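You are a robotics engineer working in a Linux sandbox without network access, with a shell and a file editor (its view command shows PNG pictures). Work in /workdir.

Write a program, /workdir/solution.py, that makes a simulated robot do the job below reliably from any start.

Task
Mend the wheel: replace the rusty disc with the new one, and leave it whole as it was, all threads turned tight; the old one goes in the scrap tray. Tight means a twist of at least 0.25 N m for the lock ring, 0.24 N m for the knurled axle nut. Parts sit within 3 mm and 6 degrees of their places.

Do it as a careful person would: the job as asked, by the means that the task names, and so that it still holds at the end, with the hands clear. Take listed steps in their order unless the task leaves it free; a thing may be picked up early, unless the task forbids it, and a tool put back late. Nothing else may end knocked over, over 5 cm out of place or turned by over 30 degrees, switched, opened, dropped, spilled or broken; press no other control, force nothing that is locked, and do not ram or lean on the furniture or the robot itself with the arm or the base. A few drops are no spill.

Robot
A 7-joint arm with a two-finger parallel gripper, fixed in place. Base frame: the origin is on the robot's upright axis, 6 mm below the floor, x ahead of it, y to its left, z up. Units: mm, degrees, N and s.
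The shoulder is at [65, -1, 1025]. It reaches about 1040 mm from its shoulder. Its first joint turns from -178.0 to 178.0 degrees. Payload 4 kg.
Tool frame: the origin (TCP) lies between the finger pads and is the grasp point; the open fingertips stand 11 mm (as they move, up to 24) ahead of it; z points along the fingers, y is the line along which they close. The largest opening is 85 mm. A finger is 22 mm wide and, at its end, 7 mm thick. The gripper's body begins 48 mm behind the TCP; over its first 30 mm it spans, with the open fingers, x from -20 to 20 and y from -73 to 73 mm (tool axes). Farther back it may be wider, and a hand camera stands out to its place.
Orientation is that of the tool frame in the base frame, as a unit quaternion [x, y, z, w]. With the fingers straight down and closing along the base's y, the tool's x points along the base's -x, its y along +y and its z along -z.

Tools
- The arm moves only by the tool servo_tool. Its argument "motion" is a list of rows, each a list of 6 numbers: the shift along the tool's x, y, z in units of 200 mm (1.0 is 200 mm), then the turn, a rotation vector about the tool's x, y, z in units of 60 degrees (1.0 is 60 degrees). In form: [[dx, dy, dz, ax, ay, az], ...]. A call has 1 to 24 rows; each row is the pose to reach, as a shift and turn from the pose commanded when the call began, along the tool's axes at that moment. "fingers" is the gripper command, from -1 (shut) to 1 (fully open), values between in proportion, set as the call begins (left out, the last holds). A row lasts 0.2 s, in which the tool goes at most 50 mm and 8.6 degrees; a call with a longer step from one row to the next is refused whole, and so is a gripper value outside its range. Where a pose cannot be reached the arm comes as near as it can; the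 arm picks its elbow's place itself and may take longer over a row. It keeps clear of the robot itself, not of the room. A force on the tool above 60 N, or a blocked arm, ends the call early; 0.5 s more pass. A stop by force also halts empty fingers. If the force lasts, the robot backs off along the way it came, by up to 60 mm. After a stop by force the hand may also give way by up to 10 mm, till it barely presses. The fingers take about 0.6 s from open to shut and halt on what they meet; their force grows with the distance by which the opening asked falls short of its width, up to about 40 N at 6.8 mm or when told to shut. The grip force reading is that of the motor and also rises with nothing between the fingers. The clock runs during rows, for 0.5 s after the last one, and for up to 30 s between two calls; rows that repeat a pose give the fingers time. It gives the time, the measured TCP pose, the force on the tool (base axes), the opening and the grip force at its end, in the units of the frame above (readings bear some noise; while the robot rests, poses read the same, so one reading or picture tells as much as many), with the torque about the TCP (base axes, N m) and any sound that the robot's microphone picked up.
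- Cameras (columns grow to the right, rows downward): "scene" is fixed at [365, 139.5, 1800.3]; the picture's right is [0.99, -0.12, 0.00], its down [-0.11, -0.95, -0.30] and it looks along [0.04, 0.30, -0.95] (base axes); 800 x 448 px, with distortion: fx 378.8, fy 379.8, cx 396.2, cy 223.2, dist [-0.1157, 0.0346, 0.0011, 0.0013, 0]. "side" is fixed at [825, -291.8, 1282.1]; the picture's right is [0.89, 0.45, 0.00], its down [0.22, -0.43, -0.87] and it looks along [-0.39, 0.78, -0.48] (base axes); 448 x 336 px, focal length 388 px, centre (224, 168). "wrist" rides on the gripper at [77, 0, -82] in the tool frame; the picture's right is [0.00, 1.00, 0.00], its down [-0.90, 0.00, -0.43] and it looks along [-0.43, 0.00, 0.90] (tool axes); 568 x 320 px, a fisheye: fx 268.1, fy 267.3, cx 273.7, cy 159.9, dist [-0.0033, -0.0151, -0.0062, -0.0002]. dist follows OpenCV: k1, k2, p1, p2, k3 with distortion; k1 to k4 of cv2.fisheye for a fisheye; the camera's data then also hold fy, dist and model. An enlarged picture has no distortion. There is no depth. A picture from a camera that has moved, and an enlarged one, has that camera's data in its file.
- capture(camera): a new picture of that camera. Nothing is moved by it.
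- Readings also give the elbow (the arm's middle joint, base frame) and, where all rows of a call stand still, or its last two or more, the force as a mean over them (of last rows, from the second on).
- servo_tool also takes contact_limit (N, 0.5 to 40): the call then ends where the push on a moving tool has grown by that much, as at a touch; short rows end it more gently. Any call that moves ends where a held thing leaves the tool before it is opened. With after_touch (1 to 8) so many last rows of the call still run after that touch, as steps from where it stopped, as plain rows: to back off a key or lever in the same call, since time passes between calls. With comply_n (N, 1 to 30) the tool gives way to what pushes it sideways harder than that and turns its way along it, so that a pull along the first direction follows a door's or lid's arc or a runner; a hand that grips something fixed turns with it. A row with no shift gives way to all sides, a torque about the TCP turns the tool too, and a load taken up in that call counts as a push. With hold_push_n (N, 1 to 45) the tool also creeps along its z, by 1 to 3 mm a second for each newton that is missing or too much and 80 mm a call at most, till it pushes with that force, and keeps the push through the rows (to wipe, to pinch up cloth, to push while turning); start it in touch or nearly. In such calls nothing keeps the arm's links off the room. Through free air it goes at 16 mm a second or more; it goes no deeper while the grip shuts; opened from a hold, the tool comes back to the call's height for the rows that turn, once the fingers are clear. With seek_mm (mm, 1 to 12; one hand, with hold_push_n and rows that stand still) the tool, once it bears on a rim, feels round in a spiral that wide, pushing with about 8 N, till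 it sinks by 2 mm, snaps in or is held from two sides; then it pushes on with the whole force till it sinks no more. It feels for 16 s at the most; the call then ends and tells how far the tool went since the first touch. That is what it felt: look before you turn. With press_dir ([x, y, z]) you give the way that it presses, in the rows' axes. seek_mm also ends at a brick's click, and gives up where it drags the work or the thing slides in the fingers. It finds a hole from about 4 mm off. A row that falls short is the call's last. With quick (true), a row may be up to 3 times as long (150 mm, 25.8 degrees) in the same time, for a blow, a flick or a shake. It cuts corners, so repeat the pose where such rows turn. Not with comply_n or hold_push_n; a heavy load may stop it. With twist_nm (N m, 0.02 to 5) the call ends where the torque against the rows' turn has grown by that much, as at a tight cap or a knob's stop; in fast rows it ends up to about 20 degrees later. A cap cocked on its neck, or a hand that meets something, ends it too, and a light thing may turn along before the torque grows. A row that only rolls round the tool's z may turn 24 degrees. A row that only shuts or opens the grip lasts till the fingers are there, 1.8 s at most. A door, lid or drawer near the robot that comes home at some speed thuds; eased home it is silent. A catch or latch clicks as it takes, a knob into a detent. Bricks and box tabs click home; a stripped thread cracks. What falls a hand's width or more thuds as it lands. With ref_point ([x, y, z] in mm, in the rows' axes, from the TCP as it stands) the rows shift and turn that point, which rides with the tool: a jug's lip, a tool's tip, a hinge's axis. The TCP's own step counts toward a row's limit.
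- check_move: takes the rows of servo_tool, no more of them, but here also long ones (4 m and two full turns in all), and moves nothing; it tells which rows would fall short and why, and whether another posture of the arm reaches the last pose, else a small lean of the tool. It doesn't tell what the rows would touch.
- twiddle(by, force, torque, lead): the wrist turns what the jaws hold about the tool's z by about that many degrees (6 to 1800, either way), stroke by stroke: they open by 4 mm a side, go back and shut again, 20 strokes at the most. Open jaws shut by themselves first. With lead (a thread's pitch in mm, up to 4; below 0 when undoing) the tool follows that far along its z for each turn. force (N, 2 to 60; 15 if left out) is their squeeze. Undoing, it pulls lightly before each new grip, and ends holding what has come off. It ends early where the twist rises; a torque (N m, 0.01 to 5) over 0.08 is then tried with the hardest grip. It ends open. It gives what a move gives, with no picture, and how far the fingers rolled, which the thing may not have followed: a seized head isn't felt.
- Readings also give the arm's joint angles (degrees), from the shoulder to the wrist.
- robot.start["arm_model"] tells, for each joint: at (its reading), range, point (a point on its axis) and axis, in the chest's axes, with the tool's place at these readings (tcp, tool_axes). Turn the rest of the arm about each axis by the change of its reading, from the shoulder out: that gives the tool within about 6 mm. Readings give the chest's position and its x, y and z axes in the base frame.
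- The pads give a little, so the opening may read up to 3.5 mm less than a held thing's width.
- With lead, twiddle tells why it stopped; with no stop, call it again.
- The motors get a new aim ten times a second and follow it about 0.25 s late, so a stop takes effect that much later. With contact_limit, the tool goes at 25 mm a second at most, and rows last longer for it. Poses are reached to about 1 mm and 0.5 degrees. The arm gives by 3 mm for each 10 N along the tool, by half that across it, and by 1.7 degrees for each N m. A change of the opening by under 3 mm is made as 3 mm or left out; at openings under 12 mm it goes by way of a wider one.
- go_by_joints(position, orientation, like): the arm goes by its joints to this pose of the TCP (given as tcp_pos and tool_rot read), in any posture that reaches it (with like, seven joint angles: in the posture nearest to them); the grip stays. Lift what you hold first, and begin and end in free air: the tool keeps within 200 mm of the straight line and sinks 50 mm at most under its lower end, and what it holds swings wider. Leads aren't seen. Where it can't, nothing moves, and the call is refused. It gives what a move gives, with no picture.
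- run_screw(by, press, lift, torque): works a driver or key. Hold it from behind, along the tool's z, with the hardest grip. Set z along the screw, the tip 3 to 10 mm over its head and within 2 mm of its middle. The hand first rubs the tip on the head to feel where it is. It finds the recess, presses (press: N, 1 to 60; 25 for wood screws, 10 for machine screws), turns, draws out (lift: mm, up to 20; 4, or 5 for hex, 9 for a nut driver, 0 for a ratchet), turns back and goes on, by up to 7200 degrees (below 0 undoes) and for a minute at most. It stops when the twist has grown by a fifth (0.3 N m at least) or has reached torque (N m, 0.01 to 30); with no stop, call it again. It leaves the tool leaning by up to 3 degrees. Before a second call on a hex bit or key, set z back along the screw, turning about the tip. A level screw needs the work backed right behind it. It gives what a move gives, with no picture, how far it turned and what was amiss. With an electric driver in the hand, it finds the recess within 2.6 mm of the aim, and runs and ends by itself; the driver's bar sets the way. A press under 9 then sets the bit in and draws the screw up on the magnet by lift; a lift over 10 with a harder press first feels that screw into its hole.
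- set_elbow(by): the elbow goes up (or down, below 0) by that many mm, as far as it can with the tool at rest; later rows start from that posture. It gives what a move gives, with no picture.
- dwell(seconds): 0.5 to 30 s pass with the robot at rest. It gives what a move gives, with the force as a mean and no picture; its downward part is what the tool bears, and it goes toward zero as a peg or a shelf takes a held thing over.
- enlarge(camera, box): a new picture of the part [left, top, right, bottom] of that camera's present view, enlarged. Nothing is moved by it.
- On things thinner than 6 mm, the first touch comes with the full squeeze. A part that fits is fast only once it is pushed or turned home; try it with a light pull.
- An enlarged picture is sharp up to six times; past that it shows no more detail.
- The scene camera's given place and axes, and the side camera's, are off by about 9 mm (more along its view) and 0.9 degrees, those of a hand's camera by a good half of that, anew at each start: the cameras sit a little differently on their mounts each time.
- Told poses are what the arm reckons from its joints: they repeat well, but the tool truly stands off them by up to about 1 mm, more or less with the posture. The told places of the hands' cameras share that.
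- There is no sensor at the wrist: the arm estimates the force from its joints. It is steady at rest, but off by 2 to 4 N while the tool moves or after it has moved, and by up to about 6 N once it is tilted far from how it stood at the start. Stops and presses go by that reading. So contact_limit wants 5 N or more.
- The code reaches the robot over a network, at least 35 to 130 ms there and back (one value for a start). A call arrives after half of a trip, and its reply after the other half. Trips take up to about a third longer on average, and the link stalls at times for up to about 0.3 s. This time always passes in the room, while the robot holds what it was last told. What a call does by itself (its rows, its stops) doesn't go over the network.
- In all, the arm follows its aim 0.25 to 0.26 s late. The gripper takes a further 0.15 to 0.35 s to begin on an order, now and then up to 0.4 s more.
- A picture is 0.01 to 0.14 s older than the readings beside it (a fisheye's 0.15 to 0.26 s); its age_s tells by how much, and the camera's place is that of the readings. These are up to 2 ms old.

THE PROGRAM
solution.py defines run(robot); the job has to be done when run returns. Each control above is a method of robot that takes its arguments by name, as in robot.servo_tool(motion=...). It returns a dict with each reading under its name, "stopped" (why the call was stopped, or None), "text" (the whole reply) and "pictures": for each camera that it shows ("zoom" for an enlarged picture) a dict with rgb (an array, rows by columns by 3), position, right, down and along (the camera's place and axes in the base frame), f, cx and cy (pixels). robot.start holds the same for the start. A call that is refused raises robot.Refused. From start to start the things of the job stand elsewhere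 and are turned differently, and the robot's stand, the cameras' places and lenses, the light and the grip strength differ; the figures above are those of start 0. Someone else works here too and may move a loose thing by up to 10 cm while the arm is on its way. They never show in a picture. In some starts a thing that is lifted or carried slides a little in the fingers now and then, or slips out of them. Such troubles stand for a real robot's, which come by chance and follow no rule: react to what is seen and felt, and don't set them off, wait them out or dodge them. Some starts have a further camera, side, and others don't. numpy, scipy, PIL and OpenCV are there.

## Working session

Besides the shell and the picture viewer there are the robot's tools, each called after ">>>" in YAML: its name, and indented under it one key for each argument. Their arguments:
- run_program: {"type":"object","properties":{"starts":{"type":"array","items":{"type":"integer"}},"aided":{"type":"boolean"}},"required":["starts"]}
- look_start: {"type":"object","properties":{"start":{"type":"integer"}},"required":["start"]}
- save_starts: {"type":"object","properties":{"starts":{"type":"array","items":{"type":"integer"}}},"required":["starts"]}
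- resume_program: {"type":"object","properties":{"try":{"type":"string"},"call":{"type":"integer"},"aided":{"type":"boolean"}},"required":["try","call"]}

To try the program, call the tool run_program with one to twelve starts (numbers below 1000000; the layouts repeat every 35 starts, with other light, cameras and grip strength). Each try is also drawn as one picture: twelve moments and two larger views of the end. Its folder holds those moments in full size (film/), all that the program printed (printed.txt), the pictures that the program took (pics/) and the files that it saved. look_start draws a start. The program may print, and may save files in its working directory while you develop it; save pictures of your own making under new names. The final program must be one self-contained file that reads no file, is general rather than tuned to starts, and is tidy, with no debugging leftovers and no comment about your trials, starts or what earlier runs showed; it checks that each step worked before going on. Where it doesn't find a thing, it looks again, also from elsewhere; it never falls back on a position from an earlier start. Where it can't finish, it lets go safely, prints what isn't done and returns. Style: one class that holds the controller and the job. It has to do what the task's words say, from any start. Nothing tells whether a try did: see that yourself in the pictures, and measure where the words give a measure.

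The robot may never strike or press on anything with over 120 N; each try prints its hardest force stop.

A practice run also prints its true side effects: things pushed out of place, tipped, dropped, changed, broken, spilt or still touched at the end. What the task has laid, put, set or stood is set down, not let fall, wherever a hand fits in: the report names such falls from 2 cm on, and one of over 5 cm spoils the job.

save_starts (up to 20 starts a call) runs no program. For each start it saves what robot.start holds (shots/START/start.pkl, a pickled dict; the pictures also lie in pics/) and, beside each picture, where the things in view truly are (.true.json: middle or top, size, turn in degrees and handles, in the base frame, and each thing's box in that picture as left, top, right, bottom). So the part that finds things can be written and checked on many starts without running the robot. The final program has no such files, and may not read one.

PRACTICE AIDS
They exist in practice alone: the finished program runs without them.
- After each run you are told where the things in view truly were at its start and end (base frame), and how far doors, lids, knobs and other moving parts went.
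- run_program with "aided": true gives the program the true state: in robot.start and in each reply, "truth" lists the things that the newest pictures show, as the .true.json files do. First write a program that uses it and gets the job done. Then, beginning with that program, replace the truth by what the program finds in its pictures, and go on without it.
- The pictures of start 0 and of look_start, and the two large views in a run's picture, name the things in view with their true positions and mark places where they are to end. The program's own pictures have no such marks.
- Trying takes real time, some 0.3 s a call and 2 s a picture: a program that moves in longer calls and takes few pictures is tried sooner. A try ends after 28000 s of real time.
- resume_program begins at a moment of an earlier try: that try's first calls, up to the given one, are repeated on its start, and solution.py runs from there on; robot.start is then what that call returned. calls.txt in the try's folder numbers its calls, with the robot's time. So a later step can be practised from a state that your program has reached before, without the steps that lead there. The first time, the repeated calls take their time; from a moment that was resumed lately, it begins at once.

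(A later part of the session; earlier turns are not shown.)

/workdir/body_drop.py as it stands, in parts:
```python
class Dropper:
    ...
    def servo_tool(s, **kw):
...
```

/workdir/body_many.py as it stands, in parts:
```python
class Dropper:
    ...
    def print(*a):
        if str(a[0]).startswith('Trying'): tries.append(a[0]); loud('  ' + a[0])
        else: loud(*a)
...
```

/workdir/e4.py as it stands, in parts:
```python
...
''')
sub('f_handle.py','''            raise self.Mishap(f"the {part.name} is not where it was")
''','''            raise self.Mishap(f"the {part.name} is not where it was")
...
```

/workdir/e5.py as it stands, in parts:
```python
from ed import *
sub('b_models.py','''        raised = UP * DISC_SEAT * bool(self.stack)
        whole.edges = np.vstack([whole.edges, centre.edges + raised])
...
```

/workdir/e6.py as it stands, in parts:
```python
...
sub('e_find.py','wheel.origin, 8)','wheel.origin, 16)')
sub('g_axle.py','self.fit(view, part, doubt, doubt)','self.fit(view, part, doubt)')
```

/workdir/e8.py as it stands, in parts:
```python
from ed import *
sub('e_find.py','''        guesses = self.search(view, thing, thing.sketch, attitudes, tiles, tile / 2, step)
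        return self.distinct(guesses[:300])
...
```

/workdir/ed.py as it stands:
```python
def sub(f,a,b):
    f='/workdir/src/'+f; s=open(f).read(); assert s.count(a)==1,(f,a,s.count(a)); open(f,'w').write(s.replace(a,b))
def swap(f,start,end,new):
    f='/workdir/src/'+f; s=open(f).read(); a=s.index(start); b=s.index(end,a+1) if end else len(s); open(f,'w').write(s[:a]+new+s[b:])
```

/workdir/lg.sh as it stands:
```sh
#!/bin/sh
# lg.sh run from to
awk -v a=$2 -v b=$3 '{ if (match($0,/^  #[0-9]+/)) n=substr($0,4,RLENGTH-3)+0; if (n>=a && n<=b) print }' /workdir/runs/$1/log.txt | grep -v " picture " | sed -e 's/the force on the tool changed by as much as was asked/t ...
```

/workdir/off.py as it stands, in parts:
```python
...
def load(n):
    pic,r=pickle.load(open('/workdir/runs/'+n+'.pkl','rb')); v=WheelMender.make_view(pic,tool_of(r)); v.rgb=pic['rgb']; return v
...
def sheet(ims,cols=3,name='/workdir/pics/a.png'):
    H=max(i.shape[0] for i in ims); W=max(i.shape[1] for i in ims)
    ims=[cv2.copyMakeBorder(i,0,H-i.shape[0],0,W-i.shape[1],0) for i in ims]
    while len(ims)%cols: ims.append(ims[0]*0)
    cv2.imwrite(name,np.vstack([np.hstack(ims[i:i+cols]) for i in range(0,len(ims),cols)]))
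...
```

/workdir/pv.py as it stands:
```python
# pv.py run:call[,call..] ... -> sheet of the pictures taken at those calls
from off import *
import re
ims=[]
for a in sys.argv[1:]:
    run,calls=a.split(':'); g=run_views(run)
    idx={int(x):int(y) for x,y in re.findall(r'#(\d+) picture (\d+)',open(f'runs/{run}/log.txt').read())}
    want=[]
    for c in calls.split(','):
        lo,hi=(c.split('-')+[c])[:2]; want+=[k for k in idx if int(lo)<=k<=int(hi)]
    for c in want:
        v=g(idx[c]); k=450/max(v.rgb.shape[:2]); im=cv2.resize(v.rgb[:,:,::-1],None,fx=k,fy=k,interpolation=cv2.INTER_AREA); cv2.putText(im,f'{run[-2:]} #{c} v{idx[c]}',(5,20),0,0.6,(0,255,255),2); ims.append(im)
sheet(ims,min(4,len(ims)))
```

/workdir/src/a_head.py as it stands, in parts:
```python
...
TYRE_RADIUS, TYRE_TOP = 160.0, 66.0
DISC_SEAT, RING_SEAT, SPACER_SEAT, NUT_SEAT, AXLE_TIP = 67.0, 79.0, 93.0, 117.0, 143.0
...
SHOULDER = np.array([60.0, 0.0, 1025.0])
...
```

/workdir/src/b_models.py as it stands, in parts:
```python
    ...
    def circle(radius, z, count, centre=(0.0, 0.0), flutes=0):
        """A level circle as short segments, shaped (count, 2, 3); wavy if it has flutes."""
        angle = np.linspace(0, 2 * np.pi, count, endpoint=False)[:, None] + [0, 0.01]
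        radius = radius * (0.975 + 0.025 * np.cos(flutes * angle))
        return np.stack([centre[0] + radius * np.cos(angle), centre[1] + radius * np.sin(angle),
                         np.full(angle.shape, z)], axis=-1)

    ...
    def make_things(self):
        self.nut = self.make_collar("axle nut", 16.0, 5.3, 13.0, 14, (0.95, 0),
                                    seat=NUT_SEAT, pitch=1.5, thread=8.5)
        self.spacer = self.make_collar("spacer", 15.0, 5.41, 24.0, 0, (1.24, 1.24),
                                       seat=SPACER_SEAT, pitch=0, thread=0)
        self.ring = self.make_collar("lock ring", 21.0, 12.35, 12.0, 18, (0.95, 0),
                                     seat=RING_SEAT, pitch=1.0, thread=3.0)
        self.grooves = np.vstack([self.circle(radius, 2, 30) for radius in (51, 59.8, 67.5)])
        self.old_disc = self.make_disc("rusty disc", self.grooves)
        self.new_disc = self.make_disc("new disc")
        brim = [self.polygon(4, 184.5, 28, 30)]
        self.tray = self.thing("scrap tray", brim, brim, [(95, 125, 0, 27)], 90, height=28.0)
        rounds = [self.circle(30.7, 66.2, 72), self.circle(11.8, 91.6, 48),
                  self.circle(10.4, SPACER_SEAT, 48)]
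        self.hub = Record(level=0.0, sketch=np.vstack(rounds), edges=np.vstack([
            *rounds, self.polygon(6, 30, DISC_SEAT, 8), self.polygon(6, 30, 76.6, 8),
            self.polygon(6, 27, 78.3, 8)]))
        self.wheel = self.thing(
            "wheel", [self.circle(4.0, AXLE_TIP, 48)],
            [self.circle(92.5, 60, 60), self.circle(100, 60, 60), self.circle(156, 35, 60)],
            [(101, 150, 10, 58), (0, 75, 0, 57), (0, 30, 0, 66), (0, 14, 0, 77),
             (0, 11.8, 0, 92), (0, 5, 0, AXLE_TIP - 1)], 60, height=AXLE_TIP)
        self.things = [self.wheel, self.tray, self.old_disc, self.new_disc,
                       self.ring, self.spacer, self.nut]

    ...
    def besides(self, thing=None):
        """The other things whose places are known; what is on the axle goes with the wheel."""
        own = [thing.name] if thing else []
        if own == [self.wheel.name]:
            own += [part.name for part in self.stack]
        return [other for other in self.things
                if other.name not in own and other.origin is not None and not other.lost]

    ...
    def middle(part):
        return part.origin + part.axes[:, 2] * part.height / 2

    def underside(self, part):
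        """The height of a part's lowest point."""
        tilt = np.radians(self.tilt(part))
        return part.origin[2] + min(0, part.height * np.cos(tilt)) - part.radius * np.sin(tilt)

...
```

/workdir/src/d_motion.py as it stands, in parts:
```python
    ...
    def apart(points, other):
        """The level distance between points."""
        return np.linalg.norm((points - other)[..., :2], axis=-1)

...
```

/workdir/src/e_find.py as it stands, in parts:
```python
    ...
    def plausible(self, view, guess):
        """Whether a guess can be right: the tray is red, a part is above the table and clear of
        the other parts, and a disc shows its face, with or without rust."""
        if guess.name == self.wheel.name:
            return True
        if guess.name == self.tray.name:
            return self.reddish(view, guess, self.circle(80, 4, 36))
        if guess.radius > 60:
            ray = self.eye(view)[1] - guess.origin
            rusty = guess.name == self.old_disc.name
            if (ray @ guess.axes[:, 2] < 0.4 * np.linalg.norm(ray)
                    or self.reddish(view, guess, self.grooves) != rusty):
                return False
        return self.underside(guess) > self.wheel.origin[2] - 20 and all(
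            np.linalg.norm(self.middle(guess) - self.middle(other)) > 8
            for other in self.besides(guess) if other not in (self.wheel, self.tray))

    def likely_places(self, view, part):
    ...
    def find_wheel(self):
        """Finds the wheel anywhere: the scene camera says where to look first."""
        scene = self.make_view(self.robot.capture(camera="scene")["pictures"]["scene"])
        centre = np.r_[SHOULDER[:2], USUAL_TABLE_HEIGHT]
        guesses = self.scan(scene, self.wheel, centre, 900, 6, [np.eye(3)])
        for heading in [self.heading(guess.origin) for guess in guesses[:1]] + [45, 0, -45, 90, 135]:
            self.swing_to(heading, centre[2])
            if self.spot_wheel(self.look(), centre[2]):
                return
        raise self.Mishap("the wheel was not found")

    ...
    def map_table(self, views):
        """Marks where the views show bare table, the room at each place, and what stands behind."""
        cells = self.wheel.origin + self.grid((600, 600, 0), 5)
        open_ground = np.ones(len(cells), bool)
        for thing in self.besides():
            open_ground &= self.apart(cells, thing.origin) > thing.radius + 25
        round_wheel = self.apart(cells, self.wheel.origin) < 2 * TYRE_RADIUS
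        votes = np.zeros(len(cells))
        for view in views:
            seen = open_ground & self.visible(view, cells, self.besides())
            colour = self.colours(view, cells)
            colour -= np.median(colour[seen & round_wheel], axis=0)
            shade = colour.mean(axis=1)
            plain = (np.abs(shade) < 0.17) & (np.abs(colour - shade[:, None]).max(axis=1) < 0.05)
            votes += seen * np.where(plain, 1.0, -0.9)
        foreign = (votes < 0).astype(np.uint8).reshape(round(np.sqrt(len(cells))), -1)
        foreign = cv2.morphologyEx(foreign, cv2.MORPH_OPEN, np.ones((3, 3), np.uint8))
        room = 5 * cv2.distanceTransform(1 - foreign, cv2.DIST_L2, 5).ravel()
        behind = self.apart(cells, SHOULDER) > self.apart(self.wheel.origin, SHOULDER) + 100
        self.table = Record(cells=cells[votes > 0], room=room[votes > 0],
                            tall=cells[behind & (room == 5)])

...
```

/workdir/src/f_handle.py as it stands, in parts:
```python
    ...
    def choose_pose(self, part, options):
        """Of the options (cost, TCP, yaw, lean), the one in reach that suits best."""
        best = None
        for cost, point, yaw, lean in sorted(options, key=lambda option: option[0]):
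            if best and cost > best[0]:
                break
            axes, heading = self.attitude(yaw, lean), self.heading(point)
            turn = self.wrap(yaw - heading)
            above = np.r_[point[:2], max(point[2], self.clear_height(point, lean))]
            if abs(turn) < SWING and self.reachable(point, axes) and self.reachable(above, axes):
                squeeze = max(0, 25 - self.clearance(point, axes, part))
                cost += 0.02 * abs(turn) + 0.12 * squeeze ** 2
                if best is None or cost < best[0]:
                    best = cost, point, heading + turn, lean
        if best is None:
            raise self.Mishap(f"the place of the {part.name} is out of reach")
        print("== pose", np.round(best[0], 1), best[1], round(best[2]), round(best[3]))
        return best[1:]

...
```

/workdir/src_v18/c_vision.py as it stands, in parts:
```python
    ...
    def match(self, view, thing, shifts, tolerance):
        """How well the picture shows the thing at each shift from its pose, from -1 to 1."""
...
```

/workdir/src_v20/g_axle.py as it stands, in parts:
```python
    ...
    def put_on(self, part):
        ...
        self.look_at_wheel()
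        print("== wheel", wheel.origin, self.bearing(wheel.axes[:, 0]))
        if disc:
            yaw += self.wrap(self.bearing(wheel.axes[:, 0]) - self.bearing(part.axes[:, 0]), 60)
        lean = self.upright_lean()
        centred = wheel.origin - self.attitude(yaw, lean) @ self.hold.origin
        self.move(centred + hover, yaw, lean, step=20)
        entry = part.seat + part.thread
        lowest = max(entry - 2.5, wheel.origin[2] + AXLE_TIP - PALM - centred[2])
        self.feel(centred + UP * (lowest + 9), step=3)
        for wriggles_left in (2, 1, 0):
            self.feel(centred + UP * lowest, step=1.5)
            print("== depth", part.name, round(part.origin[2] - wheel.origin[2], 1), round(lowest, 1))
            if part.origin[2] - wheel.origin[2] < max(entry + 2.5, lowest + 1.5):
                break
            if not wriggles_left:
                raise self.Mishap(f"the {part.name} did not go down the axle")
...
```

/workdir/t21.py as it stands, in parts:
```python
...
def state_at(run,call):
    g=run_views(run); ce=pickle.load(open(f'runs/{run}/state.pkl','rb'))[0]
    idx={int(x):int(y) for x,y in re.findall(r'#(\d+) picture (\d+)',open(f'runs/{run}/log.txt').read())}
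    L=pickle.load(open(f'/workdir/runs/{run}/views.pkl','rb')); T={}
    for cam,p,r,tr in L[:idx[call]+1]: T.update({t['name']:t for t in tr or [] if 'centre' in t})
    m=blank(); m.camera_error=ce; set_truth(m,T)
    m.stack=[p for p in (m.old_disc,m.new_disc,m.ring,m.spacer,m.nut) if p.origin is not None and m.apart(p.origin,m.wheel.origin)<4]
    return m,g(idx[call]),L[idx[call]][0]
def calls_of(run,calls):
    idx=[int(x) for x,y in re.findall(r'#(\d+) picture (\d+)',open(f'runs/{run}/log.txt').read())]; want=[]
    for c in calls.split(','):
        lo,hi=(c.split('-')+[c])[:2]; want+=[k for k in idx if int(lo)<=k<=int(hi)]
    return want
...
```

```bash
cd /workdir && cat t22.py; cat > t27.py <<'E'
# table maps
from t22 import *
ims=[]
for run in sys.argv[1:]:
    log=open(f'runs/{run}/log.txt').read()
    W=[int(a) for a in re.findall(r'#(\d+) picture \d+ wrist',log.split('== cal')[0])][-3:]
    m,_,_=state_at(run,calls_of(run,'0-90')[-1]); views=[state_at(run,c)[1] for c in W]
    m.map_table(views)
    im=np.full((241,241,3),60,np.uint8); o=m.wheel.origin
    def px(P): P=np.atleast_2d(P); return (120-np.round((P[:,1]-o[1])/5)).astype(int).clip(0,240),(120+np.round((P[:,0]-o[0])/5)).astype(int).clip(0,240)
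    im[px(m.table.cells)]=(200,200,200)
    if hasattr(m.table,'foreign'): im[px(m.table.foreign)]=(0,0,200)
    im[px(m.table.tall)]=(0,255,255)
    for t in m.besides(): r,c=px(t.origin); cv2.circle(im,(int(c[0]),int(r[0])),int(t.radius/5),(0,255,0),1)
    r,c=px(SHOULDER); cv2.circle(im,(int(c[0]),int(r[0])),4,(255,0,0),-1)
    ims.append(im)
sheet(ims,4)
E
python3 - <<'E'
from ed import *
sub('e_find.py','''                            tall=cells[behind & (room == 5)])''','''                            foreign=cells[room == 0], tall=cells[behind & (room == 5)])''')
E
python3 t27.py 024_start42 024_start41 024_start40 024_start37 024_start36 024_start16 023_start32 023_start33 && cp pics/a.png pics/b.png && python3 pv.py 024_start42:131,132,135
```

```text
# episodes: wide views taken while a part is searched -> rank of the true place
from t21 import *
import off, builtins
off.print=lambda *a:None
PN={'axle nut':'nut','spacer':'spacer','lock ring':'ring','rusty disc':'old_disc','new disc':'new_disc'}
def episodes(pattern):
    out=[]
    for f in sorted(glob.glob(f'runs/{pattern}/log.txt')):
        run=f.split('/')[1]; L=open(f).read().split('\n'); seen=set()
        for i,l in enumerate(L):
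            if l.startswith('== likely'):
                c=int(re.match(r'  #(\d+) picture',[x for x in L[i-4:i] if 'picture' in x][-1]).group(1))
                nx=[x for x in L[i:i+6] if x.startswith('== fit')]
                if not nx: continue
                n=PN[re.match(r'== fit ([a-z ]+) ',nx[0]).group(1)]
                out.append((run,c,n))
    return out
if __name__=='__main__':
    keep=[]; seen=set()
    for pat in ('018*','019*','02*'):
        for run,c,n in episodes(pat):
            m,v,cam=state_at(run,c); th=getattr(m,n)
            key=(run,n,tuple((m.middle(th)/10).round()),tuple((v.origin/40).round()))
            if key in seen: continue
            seen.add(key)
            if th in m.stack: m.stack.remove(th)
            pts=m.middle(th)+np.array([[0,0,8],[8,0,8],[-8,0,8],[0,8,8],[0,-8,8]])
            if m.visible(v,pts,m.besides(th)).sum()<4 or m.resolution(v,th.origin)<0.6: continue
            keep.append((run,c,n))
    pickle.dump(keep,open('ep.pkl','wb')); print(len(keep))
    from collections import Counter; print(Counter((r,n) for r,c,n in keep))
```

View /workdir/pics/b.png

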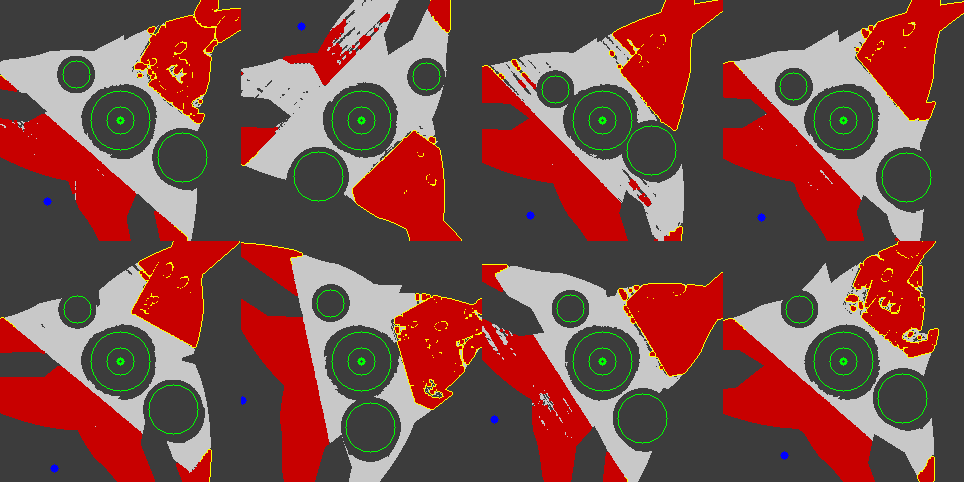

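View /workdir/pics/a.png

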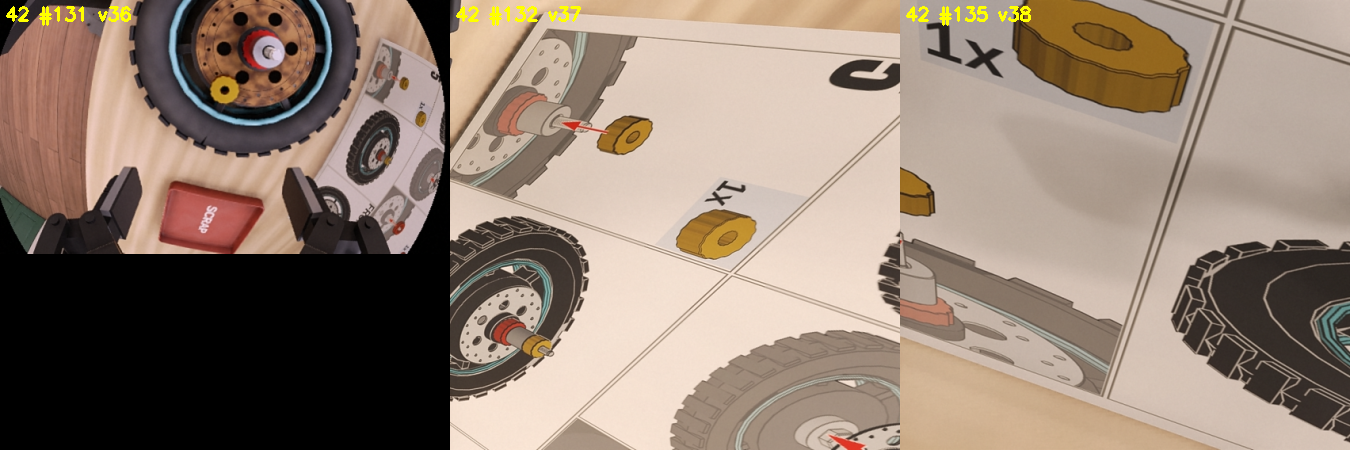

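```bash
cd /workdir && python3 - <<'E'
from ed import *
sub('e_find.py','''                            foreign=cells[room == 0], tall=cells[behind & (room == 5)])''',
'''                            tall=cells[behind & (room == 5)],
                            beyond=cells[cv2.blur(100 * foreign, (15, 15)).ravel() > 60])''')
sub('e_find.py','''        """Whether a guess can be right: the tray is red, a part is above the table and clear of
        the other parts, and a disc shows its face, with or without rust."""''',
'''        """Whether a guess can be right: the tray is red, a disc shows its face, with or without
        rust, and a part lies on the table or the wheel, clear of the other parts."""''')
sub('e_find.py','''        return self.underside(guess) > self.wheel.origin[2] - 20 and all(
            np.linalg.norm(self.middle(guess) - self.middle(other)) > 8
            for other in self.besides(guess) if other not in (self.wheel, self.tray))
''','''        middle, wheel = self.middle(guess), self.wheel.origin
        if self.table and (self.apart(self.table.beyond, middle) < 5).any():
            return False
        highest = AXLE_TIP + 20 if self.apart(middle, wheel) < TYRE_RADIUS + 20 else 45
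        return -20 < self.underside(guess) - wheel[2] < highest and all(
            np.linalg.norm(middle - self.middle(other)) > 8
            for other in self.besides(guess) if other not in (self.wheel, self.tray))
''')
sub('e_find.py','''        """Marks where the views show bare table, the room at each place, and what stands behind."""''',
'''        """Maps the bare table with the room at each place, what stands behind the wheel, and
        where there is no table to be seen."""''')
sub('e_find.py','[45, 0, -45, 90, 135]','[45, 0, -45, 90, -90, 135]')
sub('f_handle.py','''        if best is None:
            raise''','''        if best is None:
            part.lost = not self.held
            raise''')
E
sed -i 's/foreign/beyond/g' t27.py; cat t21.py | head -40; cat t23.py
```

```text
# t21.py part run:calls ... : free fits from the true middle, painted
from ds import *
import re
def state_at(run,call):
    g=run_views(run); ce=pickle.load(open(f'runs/{run}/state.pkl','rb'))[0]
    idx={int(x):int(y) for x,y in re.findall(r'#(\d+) picture (\d+)',open(f'runs/{run}/log.txt').read())}
    L=pickle.load(open(f'/workdir/runs/{run}/views.pkl','rb')); T={}
    for cam,p,r,tr in L[:idx[call]+1]: T.update({t['name']:t for t in tr or [] if 'centre' in t})
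    m=blank(); m.camera_error=ce; set_truth(m,T)
    m.stack=[p for p in (m.old_disc,m.new_disc,m.ring,m.spacer,m.nut) if p.origin is not None and m.apart(p.origin,m.wheel.origin)<4]
    return m,g(idx[call]),L[idx[call]][0]
def calls_of(run,calls):
    idx=[int(x) for x,y in re.findall(r'#(\d+) picture (\d+)',open(f'runs/{run}/log.txt').read())]; want=[]
    for c in calls.split(','):
        lo,hi=(c.split('-')+[c])[:2]; want+=[k for k in idx if int(lo)<=k<=int(hi)]
    return want
if __name__=='__main__':
  ims=[]
  for a in sys.argv[1:]:
    n,run,calls=a.split(':')
    for c in calls_of(run,calls):
        m,v,cam=state_at(run,c); th=getattr(m,n)
        if cam!='zoom' or np.abs(m.project(v,m.middle(th))-284).max()>220: continue
        true=m.middle(th); th.origin=th.origin+[2,-2,1]; th.score=0
        import off; off.FOUND=0
        m.fit(v,th,12,10,th.steepest); print(run,c,'true tilt',th.true_tilt,'err',m.middle(th)-true,'shown',round(m.shown(v,th),2))
        im=paint(m,v,[th],568); c0=m.project(v,m.middle(th)).astype(int); h=int(1.5*th.radius*m.resolution(v,th.origin))
        im=cv2.resize(cv2.getRectSubPix(im,(2*h,2*h),tuple(map(float,c0))),(330,330),interpolation=cv2.INTER_CUBIC)
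        cv2.putText(im,f'{run[-2:]} #{c} {th.score:.2f}',(5,20),0,0.6,(0,255,255),2); ims.append(im)
  sheet(ims[:8],min(4,len(ims)))
from t22 import *
from multiprocessing import Pool
cv2.setNumThreads(1)
def one(e):
    run,c,n=e; m,v,cam=state_at(run,c); th=getattr(m,n); true=m.middle(th); th.lost=True
    if th in m.stack: m.stack.remove(th)
    t=time.process_time(); L=m.likely_places(v,th); t=time.process_time()-t
    d=[np.linalg.norm(m.project(v,m.middle(g))-m.project(v,true))/m.resolution(v,true) for g in L]
    r=[k for k,x in enumerate(d) if x<8 and np.linalg.norm(m.middle(L[k])-true)<35]
    return e,th.true_tilt,(r[0] if r else -1),(round(float(L[r[0]].score),2) if r else 0),round(float(max([g.score for g,x in zip(L,d) if x>=8],default=0)),2),t
E=[e for e in pickle.load(open('ep.pkl','rb')) if len(sys.argv)<2 or e[2] in sys.argv[1]]
with Pool(2) as p: R=p.map(one,E)
from itertools import groupby
for k,g in groupby(R,key=lambda r:(r[0][0],r[0][2],r[1])):
    print(*k,' '.join(f'{r[0][1]}:{r[2]}({r[3]}/{r[4]})'.replace('0.','.') for r in g))
print('top1',np.mean([r[2]==0 for r in R]),'top4',np.mean([0<=r[2]<4 for r in R]),'time',np.mean([r[5] for r in R]))
```

```bash
cd /workdir && ./lg.sh 024_start16 445 490
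```

```text
== fit axle nut 0.85 [503.29 349.74 751. ] 0.2 0
== fit axle nut 0.85 [503.22 349.77 750.91] 0.0 0
 #447 794s [502.9, 349.5, 794.8] y-21.6 [ 0.1 -0. ] F [0.7, 1.2, 1.2] Tz 0.05 g 44.4 0.1 
 #448 796s [503.3, 349.9, 770.2] y-21.6 [ 0.1 -0. ] F [0.3, 1.1, 0.3] Tz 0.06 g 44.4 0.0 {'contact': 8.0}
 #449 798s [503.3, 349.9, 770.2] y-21.6 [ 0.1 -0. ] F [0.3, 1.3, 0.6] Tz 0.06 g 32.0 39.9 {'fingers': -1.0}
 truth knurled axle nut [503.0, 350.0, 765.0] -154.0 0
 #450 800s [503.4, 349.5, 784.5] y-21.6 [ 0. -0.] F [0.7, 1.5, -0.7] Tz -0.04 g 32.0 39.8 {'contact': 14}
 truth knurled axle nut [502.0, 351.0, 827.0] -154.0 0
 #451 801s [503.4, 349.3, 847.2] y-21.6 [ 0.1 -0. ] F [1.5, 0.5, -0.9] Tz -0.03 g 32.0 39.4 
 truth knurled axle nut [629.0, 189.0, 904.0] -114.0 0
 #452 805s [629.8, 188.0, 923.6] y18.4 [ 0.1 -0.1] F [-0.4, 1.7, -0.7] Tz -0.03 g 32.0 39.6 
== hold before [-0.08 0.16 25.79] 0.11260595031536104
== fit axle nut 0.86 [630.24 188.06 904.56] 0.3 0
== hold after [ 0.38 0.1 25.84] -0.006694116096815505 -0.0010656705877753595
== fit wheel 0.85 [653.59 195.41 814.5 ] 0.0 0
== wheel [653.59 195.41 743.28] 39.54895636976489
 truth knurled axle nut [653.0, 196.0, 905.0] -114.0 0
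 #457 808s [653.5, 195.6, 924.6] y18.3 [ 0.1 -0.2] F [-0.2, 2.6, 1.0] Tz -0.05 g 32.0 40.0 
 truth knurled axle nut [653.0, 196.0, 881.0] -114.0 0
 #458 811s [653.5, 195.3, 900.6] y18.3 [ 0.1 -0.2] F [0.8, 1.3, 0.7] Tz 0.12 g 32.0 39.3 {'contact': 8.0}
 truth knurled axle nut [653.0, 197.0, 876.0] -113.0 0
 #459 813s [653.4, 195.5, 896.2] y18.3 [ 0.2 -0.1] F [-1.0, 1.1, 6.6] Tz 0.06 g 32.0 40.0 {'contact': 8.0}
== depth axle nut 127.1 123.0
 #460 814s [653.4, 195.5, 896.1] y18.3 [ 0.1 -0.2] F [0.5, 1.6, 0.3] Tz 0.06 g 46.0 0.0 {'fingers': 0.08}
 #461 815s [653.4, 195.6, 896.2] y18.3 [ 0.1 -0.2] F [0.3, 1.7, 0.5] Tz 0.05 g 46.0 0.1 
== fit wheel 0.9 [653.57 195.65 815.26] 0.0 0
== fit axle nut 0.84 [653.88 195.76 876.85] 0.0 0
== level axle nut 127.07 [0.31 0.11] 39.5 63.3
Trying again: the axle nut has not gone home.
 #465 817s [654.4, 195.3, 896.3] y18.3 [ 0.1 -0.2] F [0.7, 2.2, 0.3] Tz -0.02 g 60.0 0.1 {'fingers': 0.41}
 #466 818s [653.9, 194.6, 924.4] y18.4 [-0.3 0.4] F [1.1, 0.9, -1.1] Tz -0.16 g 60.0 0.0 
 #467 820s [653.9, 194.7, 924.7] y18.3 [-0.3 0.4] F [1.1, 1.1, -1.1] Tz -0.16 g 84.8 0.0 {'fingers': 1.0}
 #468 824s [654.0, 194.7, 924.1] y221.1 [-0.1 0.3] F [0.8, 1.8, 0.8] Tz -0.07 g 84.8 0.1 
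 #469 825s [654.3, 195.1, 924.8] y213.1 [-0.1 0.2] F [0.3, 2.0, 0.5] Tz -0.1 g 84.8 0.1 
== fit wheel 0.93 [653.43 195.74 814.48] 0.0 0
== fit axle nut 0.85 [652.68 195.25 877.04] 0.0 0
== level axle nut 127.26 [-0.75 -0.49] 39.6 63.3
 #473 828s [654.1, 195.3, 924.5] y213.4 [-0.1 0.3] F [0.0, 1.7, 0.9] Tz -0.1 g 46.0 0.0 {'fingers': 0.08}
 #474 828s [653.4, 195.5, 911.5] y213.2 [-0.1 0.2] F [0.9, 1.7, 1.3] Tz 0.01 g 46.0 0.1 
 #475 830s [654.1, 195.7, 898.3] y213.4 [-0.2 0.2] F [1.1, 1.0, 1.2] Tz -0.12 g 46.0 0.1 {'contact': 8.0}
== fit wheel 0.93 [653.31 195.41 814.54] 0.0 0
== fit axle nut 0.9 [652.63 194.96 876.59] 0.0 0
== level axle nut 126.81 [-0.68 -0.46] 39.5 63.3
 #479 832s [653.9, 194.8, 896.3] y213.4 [-0.1 0.3] F [1.0, 1.0, 2.0] Tz 0.07 g 46.0 0.0 
 #480 833s [653.4, 195.4, 895.7] y213.4 [-0.1 0.4] F [-0.2, 2.6, 1.6] Tz 0.16 g 31.2 40.1 {'fingers': -1.0}
 #481 840s [653.3, 195.2, 897.7] y183.0 [-0.2 0.2] F [0.1, 1.4, 0.4] Tz -0.15 g 31.6 39.4 
 truth knurled axle nut [653.0, 197.0, 884.0] -111.0 0
 #482 842s [653.3, 195.7, 904.8] y183.1 [-0.2 0.1] F [1.0, 1.1, -1.1] Tz -0.01 g 31.6 39.8 {'contact': 8.0}
 truth knurled axle nut [653.0, 197.0, 903.0] -111.0 0
 #483 843s [653.4, 195.4, 924.3] y183.1 [-0.2 0.1] F [-0.2, 1.0, -1.4] Tz 0.04 g 31.6 40.5 
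 truth knurled axle nut [631.0, 189.0, 903.0] 91.0 0
 #484 847s [630.8, 187.5, 924.5] y26.1 [-0.1 0.1] F [1.5, 1.8, -1.4] Tz -0.14 g 31.6 39.3 
 #485 848s [630.0, 187.3, 924.0] y17.9 [-0. 0.1] F [0.7, 0.6, -1.1] Tz 0.01 g 31.6 39.8 
== hold before [ 0.13 -0.13 25.61] -0.131537093491788
== fit axle nut 0.89 [630.76 187.8 903.47] 0.4 210
== hold after [ 0.75 -0.26 27.23] 0.15470487530608595 0.004514669733305326
== fit wheel 0.85 [653.21 195.41 814.32] 0.0 0
== wheel [653.21 195.41 743.28] 39.57614803576405
 truth knurled axle nut [652.0, 196.0, 904.0] 83.0 0
 #490 852s [652.1, 194.8, 925.2] y18.1 [ 0.2 -0.1] F [0.2, 1.7, -1.1] Tz 0.08 g 31.6 39.8 
 truth knurled axle nut [653.0, 196.0, 882.0] 83.0 0
```

```bash
cd /workdir && python3 - <<'E'
import glob,re,numpy as np
from collections import defaultdict
D=defaultdict(list)
for f in sorted(glob.glob('runs/01[5-9]*/log.txt')+glob.glob('runs/02*/log.txt')):
    L=open(f).read().split('\n'); pend=None
    for l in L:
        m=re.match(r'== depth ([a-z ]+) ([\d.]+)',l)
        if m: pend=m.group(1),float(m.group(2))
        m=re.match(r'== level ([a-z ]+) ([\d.]+)',l)
        if m and pend and m.group(1)==pend[0]: D[pend[0]].append((pend[1],float(m.group(2)))); pend=None
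for k,v in D.items():
    v=np.array(v); print(k,len(v),'felt',np.percentile(v[:,0],[0,10,50,90,100]).round(1),'seen',np.percentile(v[:,1],[0,10,50,90,100]).round(1))
E
time python3 t23.py | tail -3
```

```text
new disc 20 felt [69.  70.3 71.2 72.4 72.6] seen [66.6 66.7 66.9 67.2 67.3]
lock ring 19 felt [82.  82.3 82.6 83.1 83.3] seen [82.1 82.4 82.6 82.8 83. ]
spacer 18 felt [92.8 93.2 93.5 93.7 94.1] seen [93.3 93.3 93.5 93.7 94.1]
axle nut 19 felt [126.4 126.5 126.7 127.1 127.2] seen [126.2 126.2 126.6 126.9 127.1]
Still running in the background as job /tmp/bash_jobs.1000/99684d3ec9c3 (pid 5030).
```

```bash
cd /workdir && python3 - <<'E'
from ed import *
sub('b_models.py','thread=8.5','thread=9.5')
sub('b_models.py','thread=3.0','thread=3.5')
sub('g_axle.py','entry - 2.5','entry - 3')
E
sleep 200; cat /tmp/bash_jobs.1000/99684d3ec9c3/stdout | tail -4; cat /tmp/bash_jobs.1000/99684d3ec9c3/stderr | tail; python3 -c "
import pickle;print(len(pickle.load(open('ep.pkl','rb'))))"; top -bn1 | head -12
```

```text
new disc 20 felt [69.  70.3 71.2 72.4 72.6] seen [66.6 66.7 66.9 67.2 67.3]
lock ring 19 felt [82.  82.3 82.6 83.1 83.3] seen [82.1 82.4 82.6 82.8 83. ]
spacer 18 felt [92.8 93.2 93.5 93.7 94.1] seen [93.3 93.3 93.5 93.7 94.1]
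axle nut 19 felt [126.4 126.5 126.7 127.1 127.2] seen [126.2 126.2 126.6 126.9 127.1]
89
top - 11:41:26 up  4:35,  0 users,  load average: 4.03, 3.78, 2.50
Tasks: 86 total, 3 running, 83 sleep, 0 d-sleep, 0 stopped, 0 zombie
%Cpu(s): 90.5 us,  9.5 sy,  0.0 ni,  0.0 id,  0.0 wa,  0.0 hi,  0.0 si,  0.0 st 
MiB Mem :   3984.7 total,   3427.5 free,    463.5 used,    330.0 buff/cache     
MiB Swap:      0.0 total,      0.0 free,      0.0 used.   3521.2 avail Mem 

  PID USER      PR  NI    VIRT    RES    SHR S  %CPU  %MEM     TIME+ COMMAND
 5039 agent     20   0  504524  90752  18732 R 100.7   2.2  13:03.20 python3.13
 5038 agent     20   0  505076  90568  18732 R  95.9   2.2  13:03.26 python3.13
    1 root      10 -10   65332  13348   9956 S   0.0   0.3   1:02.53 process_a+
    2 root      20   0       0      0      0 S   0.0   0.0   0:00.00 kthreadd
    3 root      20   0       0      0      0 S   0.0   0.0   0:00.00 pool_work+
```

```bash
cd /workdir && kill -- -$(cat /tmp/bash_jobs.1000/99684d3ec9c3/pid); cat runs/0[12]*/log.txt | grep -o "heard: .*" | sort | uniq -c; for r in 024_start36 024_start37; do grep -v picture runs/$r/log.txt | grep -B4 -A5 "'twist_n': 0.3}" | sed -e 's/  */ /g' | cut -c1-150; done
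```

```text
     19 heard: thud
 #385 697s [391.9, 536.4, 851.1] y223.4 [-0.2 0.2] F [-0.6, 1.5, -1.0] Tz 0.07 g 41.6 38.4 {'fingers': -1.0}
 #386 702s [391.8, 535.8, 851.0] y124.1 [0.1 0.2] F [-0.2, 2.7, -1.4] Tz 0.16 g 41.6 37.7 {'twist_n': 0.35}
 #387 704s [391.6, 535.9, 851.0] y99.2 [0.2 0. ] F [0.6, 2.0, -1.3] Tz -0.26 g 41.6 37.5 {'twist_n': 0.35}
 | stopped in row 8: the torque grew by the amount asked
 #388 705s [391.6, 535.8, 850.9] y99.1 [0.2 0. ] F [0.4, 2.5, -1.3] Tz -0.18 g 41.6 37.6 {'twist_n': 0.3}
 | stopped in row 2: the torque grew by the amount asked
 #389 706s [391.6, 535.8, 850.9] y99.2 [0.2 0. ] F [1.0, 2.3, -1.3] Tz 0.05 g 55.7 0.1 {'fingers': 0.31}
== fit wheel 0.96 [391.84 536.26 818.37] 0.0 0
== fit lock ring 0.84 [391.56 536.57 832.18] 0.0 0
== level lock ring 79.5 [-0.28 0.31] 31.4 104.4
--
 #544 988s [392.0, 536.5, 890.3] y223.4 [-0. 0.1] F [-2.1, 0.6, 1.2] Tz 0.04 g 31.5 38.0 {'fingers': -1.0}
 #545 993s [391.7, 535.7, 889.8] y124.2 [ 0.1 -0.1] F [-0.1, 1.5, 1.1] Tz 0.0 g 31.5 37.7 {'twist_n': 0.35}
 #546 998s [391.4, 536.2, 889.5] y39.3 [-0.1 -0.3] F [-2.1, 4.4, -2.1] Tz -0.1 g 31.5 38.0 {'twist_n': 0.35}
 | stopped in row 21: the torque grew by the amount asked
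 #547 999s [391.3, 536.1, 889.5] y38.8 [-0.3 -0.2] F [-0.9, 4.2, -0.5] Tz -0.19 g 31.5 38.1 {'twist_n': 0.3}
 | stopped in row 2: the torque grew by the amount asked
 #548 1000s [391.2, 536.1, 889.5] y39.2 [-0.3 -0.2] F [-0.7, 4.2, -0.1] Tz -0.03 g 46.0 0.0 {'fingers': 0.07}
== fit wheel 0.94 [392.08 536.36 818.52] 0.0 0
== fit axle nut 0.85 [392.28 536.49 870.91] 0.0 0
== level axle nut 117.73 [0.2 0.13] 31.4 100.7
 #355 625s [468.1, 485.4, 837.9] y214.8 [0.2 0.1] F [0.2, 0.3, 0.2] Tz 0.08 g 56.8 0.3 
 #356 627s [467.9, 485.7, 838.1] y214.8 [0.2 0.2] F [-0.8, 0.4, 0.6] Tz 0.04 g 42.0 48.3 {'fingers': -1.0}
 #357 632s [468.6, 485.2, 837.9] y125.4 [ 0.3 -0. ] F [-0.9, -0.6, 0.6] Tz -0.17 g 42.0 47.3 {'twist_n': 0.35}
 | stopped in row 23: the torque grew by the amount asked
 #358 635s [467.7, 486.4, 837.8] y112.4 [ 0.3 -0. ] F [-0.3, 0.2, 2.0] Tz 0.1 g 40.4 42.4 {'twist_n': 0.3}
 | stopped in row 8: the torque grew by the amount asked
 #359 636s [467.7, 486.4, 837.7] y112.4 [ 0.3 -0. ] F [-0.5, 0.0, 1.2] Tz 0.0 g 56.8 0.0 {'fingers': 0.32}
== fit wheel 0.95 [468.01 485.71 805.23] 0.0 0
== fit lock ring 0.8 [467.99 486.36 819.05] 0.0 9
== level lock ring 79.67 [-0.03 0.65] 6.2 9.7
--
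 #495 873s [468.1, 485.5, 877.9] y215.2 [0.1 0. ] F [-0.6, -0.6, 0.7] Tz -0.05 g 31.2 47.1 {'fingers': -1.0}
 #496 878s [468.1, 485.7, 877.6] y115.8 [-0.1 0.2] F [-0.1, 0.4, 0.0] Tz 0.1 g 31.2 47.1 {'twist_n': 0.35}
 #497 883s [468.3, 485.6, 877.2] y36.2 [-0. 0.1] F [-1.5, 0.2, 0.5] Tz -0.15 g 31.2 45.7 {'twist_n': 0.35}
 | stopped in row 20: the torque grew by the amount asked
 #498 884s [468.3, 485.6, 877.2] y35.7 [-0. 0.1] F [-0.2, 0.5, 0.8] Tz -0.04 g 31.2 46.5 {'twist_n': 0.3}
 | stopped in row 2: the torque grew by the amount asked
 #499 885s [468.3, 485.6, 877.3] y36.3 [-0. 0.1] F [0.0, 0.3, 0.7] Tz 0.12 g 45.2 0.1 {'fingers': 0.06}
== fit wheel 0.94 [468.11 485.67 805.01] 0.0 0
== fit axle nut 0.85 [468.33 486. 857.44] 0.0 0
== level axle nut 117.56 [0.22 0.32] 6.2 29.8
```

```bash
cd /workdir && for r in runs/024_start{16,36,37,40,41}; do tail -9 $r/log.txt | grep -o "'name': '[a-z ]*'\|'yaw': [-0-9.]*" | tr -d "'" | sed -e 's/name: //' -e 's/yaw: //' | tr '\n' ' '; echo; done; sed -n '540,552p' runs/024_start36/calls.txt | cut -c1-200; head -5 runs/024_start36/calls.txt | cut -c1-200; sed -n '383,390p' runs/024_start36/calls.txt | cut -c1-200
```

```text
rear scooter wheel -80.0 new disc -20.0 axle spacer -14.0 lock ring 4.0 knurled axle nut 77.0 rusty disc -111.0 scrap tray -92.0 leaflet -73.0 
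rear scooter wheel -29.0 new disc 151.0 axle spacer -42.0 lock ring -73.0 knurled axle nut 78.0 rusty disc -61.0 scrap tray -33.0 leaflet -28.0 
rear scooter wheel -54.0 new disc 6.0 axle spacer -54.0 lock ring -8.0 knurled axle nut 7.0 rusty disc -89.0 scrap tray -42.0 leaflet -50.0 
rear scooter wheel -46.0 new disc 135.0 axle spacer 67.0 lock ring 151.0 knurled axle nut -14.0 rusty disc 0.0 scrap tray -39.0 leaflet -50.0 
rear scooter wheel -125.0 new disc -66.0 axle spacer -123.0 lock ring -99.0 knurled axle nut 113.0 rusty disc 36.0 scrap tray -100.0 leaflet -136.0 
540 984.4 s dwell
541 984.6 s enlarge
542 984.7 s enlarge
543 985.8 s servo_tool
544 987.7 s servo_tool
545 993.0 s servo_tool
546 997.9 s servo_tool
547 998.9 s servo_tool
548 1000.1 s servo_tool
549 1001.3 s dwell
550 1001.4 s enlarge
551 1001.6 s enlarge
552 1002.9 s servo_tool
1 1.1 s dwell
2 2.2 s dwell
3 2.4 s capture
4 2.5 s capture
5 3.8 s servo_tool
383 694.1 s enlarge
384 695.0 s servo_tool
385 697.0 s servo_tool
386 702.2 s servo_tool
387 704.3 s servo_tool
388 705.3 s servo_tool
389 706.5 s servo_tool
390 707.7 s dwell
```

```bash
cd /workdir && cat > solution.py <<'E'
import numpy as np
from scipy.spatial.transform import Rotation
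def run(robot):
    def yaw(r):
        R=Rotation.from_quat(r['tool_rot']).as_matrix(); return np.degrees(np.arctan2(R[1,1],R[0,1]))
    y0=yaw(robot.start)
    def sweep(step,n):
        out=[]
        for k in range(n):
            r=robot.servo_tool(motion=[[0,0,0,0,0,-step/60]])
            T=np.mean([r['wrist_torque'][2]]+[robot.dwell(seconds=0.5)['wrist_torque'][2] for _ in range(2)])
            out.append('%.1f:%.2f'%((yaw(r)-y0+180)%360-180,T))
        print(step,' '.join(out).replace('0.','.'), r['grip_width'])
    sweep(0.25,16); sweep(1,12); sweep(3,8); sweep(-3,8); sweep(-1,30)
E
```

```text
(no output)
```

>>> resume_program:
  try: "024_start36"
  call: 547
  aided: true

```text
start 36: the program ran to its end; ended at 1229 s after 222 calls; force stops 0; side effects: hub nut is still touched; picture: runs/025_start36/film.png
truly, at the start (base frame, mm): rear scooter wheel middle [391.0, 536.0, 818.0], turned -29.0 degrees; new disc middle [175.0, 795.0, 753.0], turned -161.0 degrees; axle spacer middle [391.0, 536.0, 851.0], turned -29.0 degrees; lock ring middle [391.0, 536.0, 832.0], turned -176.0 degrees; knurled axle nut middle [391.0, 536.0, 870.0], turned -29.0 degrees; rusty disc middle [391.0, 536.0, 819.0], turned -29.0 degrees; scrap tray top [654.0, 296.0, 750.0], turned -33.0 degrees
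truly, at the end (base frame, mm): rear scooter wheel middle [391.0, 536.0, 818.0], turned -29.0 degrees; new disc middle [392.0, 536.0, 819.0], turned 151.0 degrees; axle spacer middle [392.0, 537.0, 851.0], turned -49.0 degrees; lock ring middle [391.0, 536.0, 831.0], turned -73.0 degrees; knurled axle nut middle [391.0, 536.0, 870.0], turned 69.0 degrees; rusty disc middle [654.0, 296.0, 757.0], turned -61.0 degrees; scrap tray top [654.0, 296.0, 750.0], turned -33.0 degrees; leaflet middle [671.0, 760.0, 879.0], turned -28.0 degrees; scrap tray middle [654.0, 296.0, 760.0], turned -33.0 degrees
0.25 .2:-.16 .6:-.10 1.0:.05 1.3:.05 1.4:.01 1.7:-.12 2.1:.02 2.1:.08 2.4:-.07 2.7:.03 3.0:-.06 3.3:.08 3.4:.02 3.7:-.02 4.1:.08 4.3:.03 31.5
1 5.0:-.06 6.2:.02 7.1:.00 7.9:-.02 8.9:-.12 9.9:-.21 1.8:-.13 11.6:-.20 12.8:-.10 13.9:-.15 15.0:-.23 16.0:-.18 30.8
3 19.2:.03 22.1:-.12 25.4:-.12 28.4:-.18 31.1:-.10 34.2:-.04 37.3:.02 4.3:.00 30.8
-3 37.1:-.08 34.5:-.06 31.6:-.05 28.4:-.16 25.3:-.16 22.4:-.09 19.6:-.00 16.5:-.02 31.2
-1 15.6:-.04 14.8:-.03 13.9:.03 12.9:.06 12.0:.04 11.1:.10 1.1:.11 9.2:.13 8.2:.15 7.3:.24 6.2:.21 5.3:.20 4.3:.27 3.4:.25 2.3:.30 1.4:.27 .5:.35 -.6:.36 -1.6:.42 -2.7:.27 -3.6:.36 -4.6:.28 -5.8:.28 -6.6:.23 -7.8:.25 -9.0:.19 -9.8:.19 -1.9:.08 -11.7:.06 -13.1:.19 31.9
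```

```bash
cd /workdir && cat > solution.py <<'E'
import numpy as np
from scipy.spatial.transform import Rotation
NAME='knurled axle nut'
def run(robot):
    def yaw(r):
        R=Rotation.from_quat(r['tool_rot']).as_matrix(); return np.degrees(np.arctan2(R[1,1],R[0,1]))
    def tru(r,n=NAME): return [t['yaw'] for t in r['truth'] if t['name']==n and 'centre' in t][0]
    y0=yaw(robot.start); r=robot.capture(camera='wrist'); n0=tru(r); print([t for t in r['truth'] if t['name']==NAME])
    def sweep(step,n):
        out=[]
        for k in range(n):
            r=robot.servo_tool(motion=[[0,0,0,0,0,-step/60]])
            T=np.mean([r['wrist_torque'][2]]+[robot.dwell(seconds=0.5)['wrist_torque'][2] for _ in range(1)])
            out.append('%.1f/%d:%.2f,%.1f'%((yaw(r)-y0+180)%360-180,(tru(r)-n0+180)%360-180,T,r['grip_width']))
        print(step,' '.join(out),'wheel',tru(r,'rear scooter wheel'))
    sweep(1,24); sweep(4,10); sweep(-4,10); sweep(-1.5,30)
E
```

```text
(no output)
```

>>> resume_program:
  try: "024_start36"
  call: 547
  aided: true

```text
start 36: the program ran to its end; ended at 1146 s after 149 calls; force stops 0; side effects: hub nut is still touched; picture: runs/026_start36/film.png
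truly, at the start (base frame, mm): rear scooter wheel middle [391.0, 536.0, 818.0], turned -29.0 degrees; new disc middle [175.0, 795.0, 753.0], turned -161.0 degrees; axle spacer middle [391.0, 536.0, 851.0], turned -29.0 degrees; lock ring middle [391.0, 536.0, 832.0], turned -176.0 degrees; knurled axle nut middle [391.0, 536.0, 870.0], turned -29.0 degrees; rusty disc middle [391.0, 536.0, 819.0], turned -29.0 degrees; scrap tray top [654.0, 296.0, 750.0], turned -33.0 degrees
truly, at the end (base frame, mm): rear scooter wheel middle [391.0, 536.0, 818.0], turned -29.0 degrees; new disc middle [392.0, 536.0, 819.0], turned 151.0 degrees; axle spacer middle [392.0, 537.0, 851.0], turned -45.0 degrees; lock ring middle [391.0, 536.0, 831.0], turned -73.0 degrees; knurled axle nut middle [391.0, 536.0, 870.0], turned 71.0 degrees; rusty disc middle [654.0, 296.0, 757.0], turned -61.0 degrees; scrap tray top [654.0, 296.0, 750.0], turned -33.0 degrees; leaflet middle [671.0, 760.0, 879.0], turned -28.0 degrees; scrap tray middle [654.0, 296.0, 760.0], turned -33.0 degrees
[{'name': 'knurled axle nut', 'centre': [391.0, 536.0, 870.0], 'size': [31.0, 31.0, 13.0], 'yaw': 78.0, 'tilt': 0, 'foot_top_z': [863.0, 876.0]}]
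1 0.8/0:-0.12,31.5 1.9/1:-0.19,31.5 2.9/1:-0.12,31.5 4.0/1:-0.15,31.5 5.0/1:-0.16,31.5 6.1/1:-0.18,31.2 7.2/1:-0.26,31.2 8.1/1:-0.35,31.2 9.0/1:-0.35,31.2 9.9/2:-0.26,30.8 11.0/2:-0.38,30.8 11.8/3:-0.24,30.8 12.8/4:-0.31,30.8 13.8/5:-0.23,30.8 15.1/6:-0.14,30.8 16.1/7:-0.07,30.8 17.2/8:-0.10,30.8 18.1/9:-0.12,30.8 19.1/10:-0.05,30.8 20.0/11:-0.10,30.8 21.4/12:-0.11,30.8 22.2/13:-0.11,30.8 23.2/14:-0.01,30.8 24.2/15:0.00,30.8 wheel -29.0
4 28.4/19:0.04,30.8 32.4/23:0.01,30.8 36.3/27:0.03,30.8 40.2/31:0.01,30.8 44.4/35:0.06,30.8 48.2/39:0.03,30.8 52.2/43:-0.04,30.8 56.2/47:-0.04,30.8 60.1/51:-0.10,30.8 64.3/55:-0.02,30.8 wheel -29.0
-4 60.5/51:-0.13,30.8 56.6/47:-0.10,30.8 52.5/43:-0.03,30.8 48.2/39:0.00,30.8 44.3/35:0.12,30.8 40.3/31:-0.18,30.8 36.4/27:-0.08,30.8 32.5/23:-0.05,30.8 28.5/19:0.02,30.8 24.4/15:-0.09,30.8 wheel -29.0
-1.5 23.1/14:0.04,30.8 21.5/12:0.14,30.8 20.0/11:0.04,30.8 18.5/9:0.07,30.8 17.2/8:0.01,30.8 15.5/6:-0.02,30.8 14.1/5:-0.03,30.8 12.8/4:0.04,30.8 11.5/3:0.13,30.8 10.2/1:0.22,30.8 8.5/0:0.21,30.8 7.4/0:0.28,31.2 5.7/-1:0.33,31.2 4.5/-2:0.37,31.2 3.0/-3:0.39,31.2 1.4/-3:0.59,31.2 -0.1/-4:0.42,31.5 -1.8/-4:0.40,31.5 -3.3/-5:0.30,31.5 -4.8/-5:0.20,31.5 -6.5/-5:0.33,31.9 -8.0/-6:0.43,31.9 -9.2/-6:0.52,31.9 -10.7/-6:0.32,31.9 -12.6/-6:0.18,31.9 -13.8/-6:0.22,31.9 -15.4/-6:0.13,31.9 -17.1/-6:0.19,31.9 -18.6/-7:0.18,31.5 -20.1/-7:0.12,31.5 wheel -29.0
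```

```bash
cd /workdir && cat > exp_t.py <<'E'
import numpy as np
from scipy.spatial.transform import Rotation
def run(robot):
    NAME='knurled axle nut' if robot.start['grip_width']<36 else 'lock ring'
    def yaw(r):
        R=Rotation.from_quat(r['tool_rot']).as_matrix(); return np.degrees(np.arctan2(R[1,1],R[0,1]))
    def tru(r,n=NAME): return [t['yaw'] for t in r['truth'] if t['name']==n and 'centre' in t][0]
    y0=yaw(robot.start); r=robot.capture(camera='wrist'); n0=tru(r); print(NAME,robot.start['grip_force'],'wheel',tru(r,'rear scooter wheel'))
    def sweep(step,n,rows=1):
        out=[]
        for k in range(n):
            r=robot.servo_tool(motion=[[0,0,0,0,0,-step/60*(j+1)/rows] for j in range(rows)])
            out.append('%.0f/%d:%.2f'%((yaw(r)-y0+180)%360-180,(tru(r)-n0+180)%360-180,r['wrist_torque'][2])+(' HEARD '+r['text'].split('heard')[1][:20] if 'heard' in r['text'] else ''))
        print(step,' '.join(out),'wheel',tru(r,'rear scooter wheel'))
    sweep(-10,8,4)
    print([robot.dwell(seconds=0.5)['wrist_torque'][2] for _ in range(10)])
    sweep(10,8,4); 
    print([robot.dwell(seconds=0.5)['wrist_torque'][2] for _ in range(10)])
    print([robot.dwell(seconds=3)['wrist_torque'][2] for _ in range(10)])
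    sweep(-3,34)
E
cp exp_t.py solution.py; for r in runs/02[14]*/ runs/01[7-9]*/; do echo -n "$(basename $r) "; grep "'twist_n': 0.3}" $r/log.txt | awk '{printf "%s %s  ", $1, $(NF-2)}'; echo; done | grep "#"
```

```text
024_start16 #366 39.6  #554 39.8  
024_start36 #388 37.6  #547 38.1  
024_start37 #358 42.4  #498 46.5  
024_start40 #414 41.8  #703 39.7  
024_start41 #417 49.9  #534 49.8  
017_start1 #322 39.3  #435 40.8  
017_start2 #317 37.0  #326 36.7  #440 36.7  #452 37.2  
017_start5 #298 37.6  #411 41.8  
017_start7 #317 41.1  #397 40.3  #440 40.8  
017_start9 #323 43.1  #436 43.1  
018_start13 #316 36.4  #433 37.1  
018_start3 #366 46.1  #483 46.1  
018_start8 #349 40.7  #417 45.3  #434 45.6  #475 46.0  
019_start10 #398 42.6  #409 39.2  #520 42.4  #556 42.7  
019_start11 #328 33.7  #465 38.0  
019_start12 #310 38.5  #442 39.6  
019_start4 #444 46.3  #562 46.3  
```

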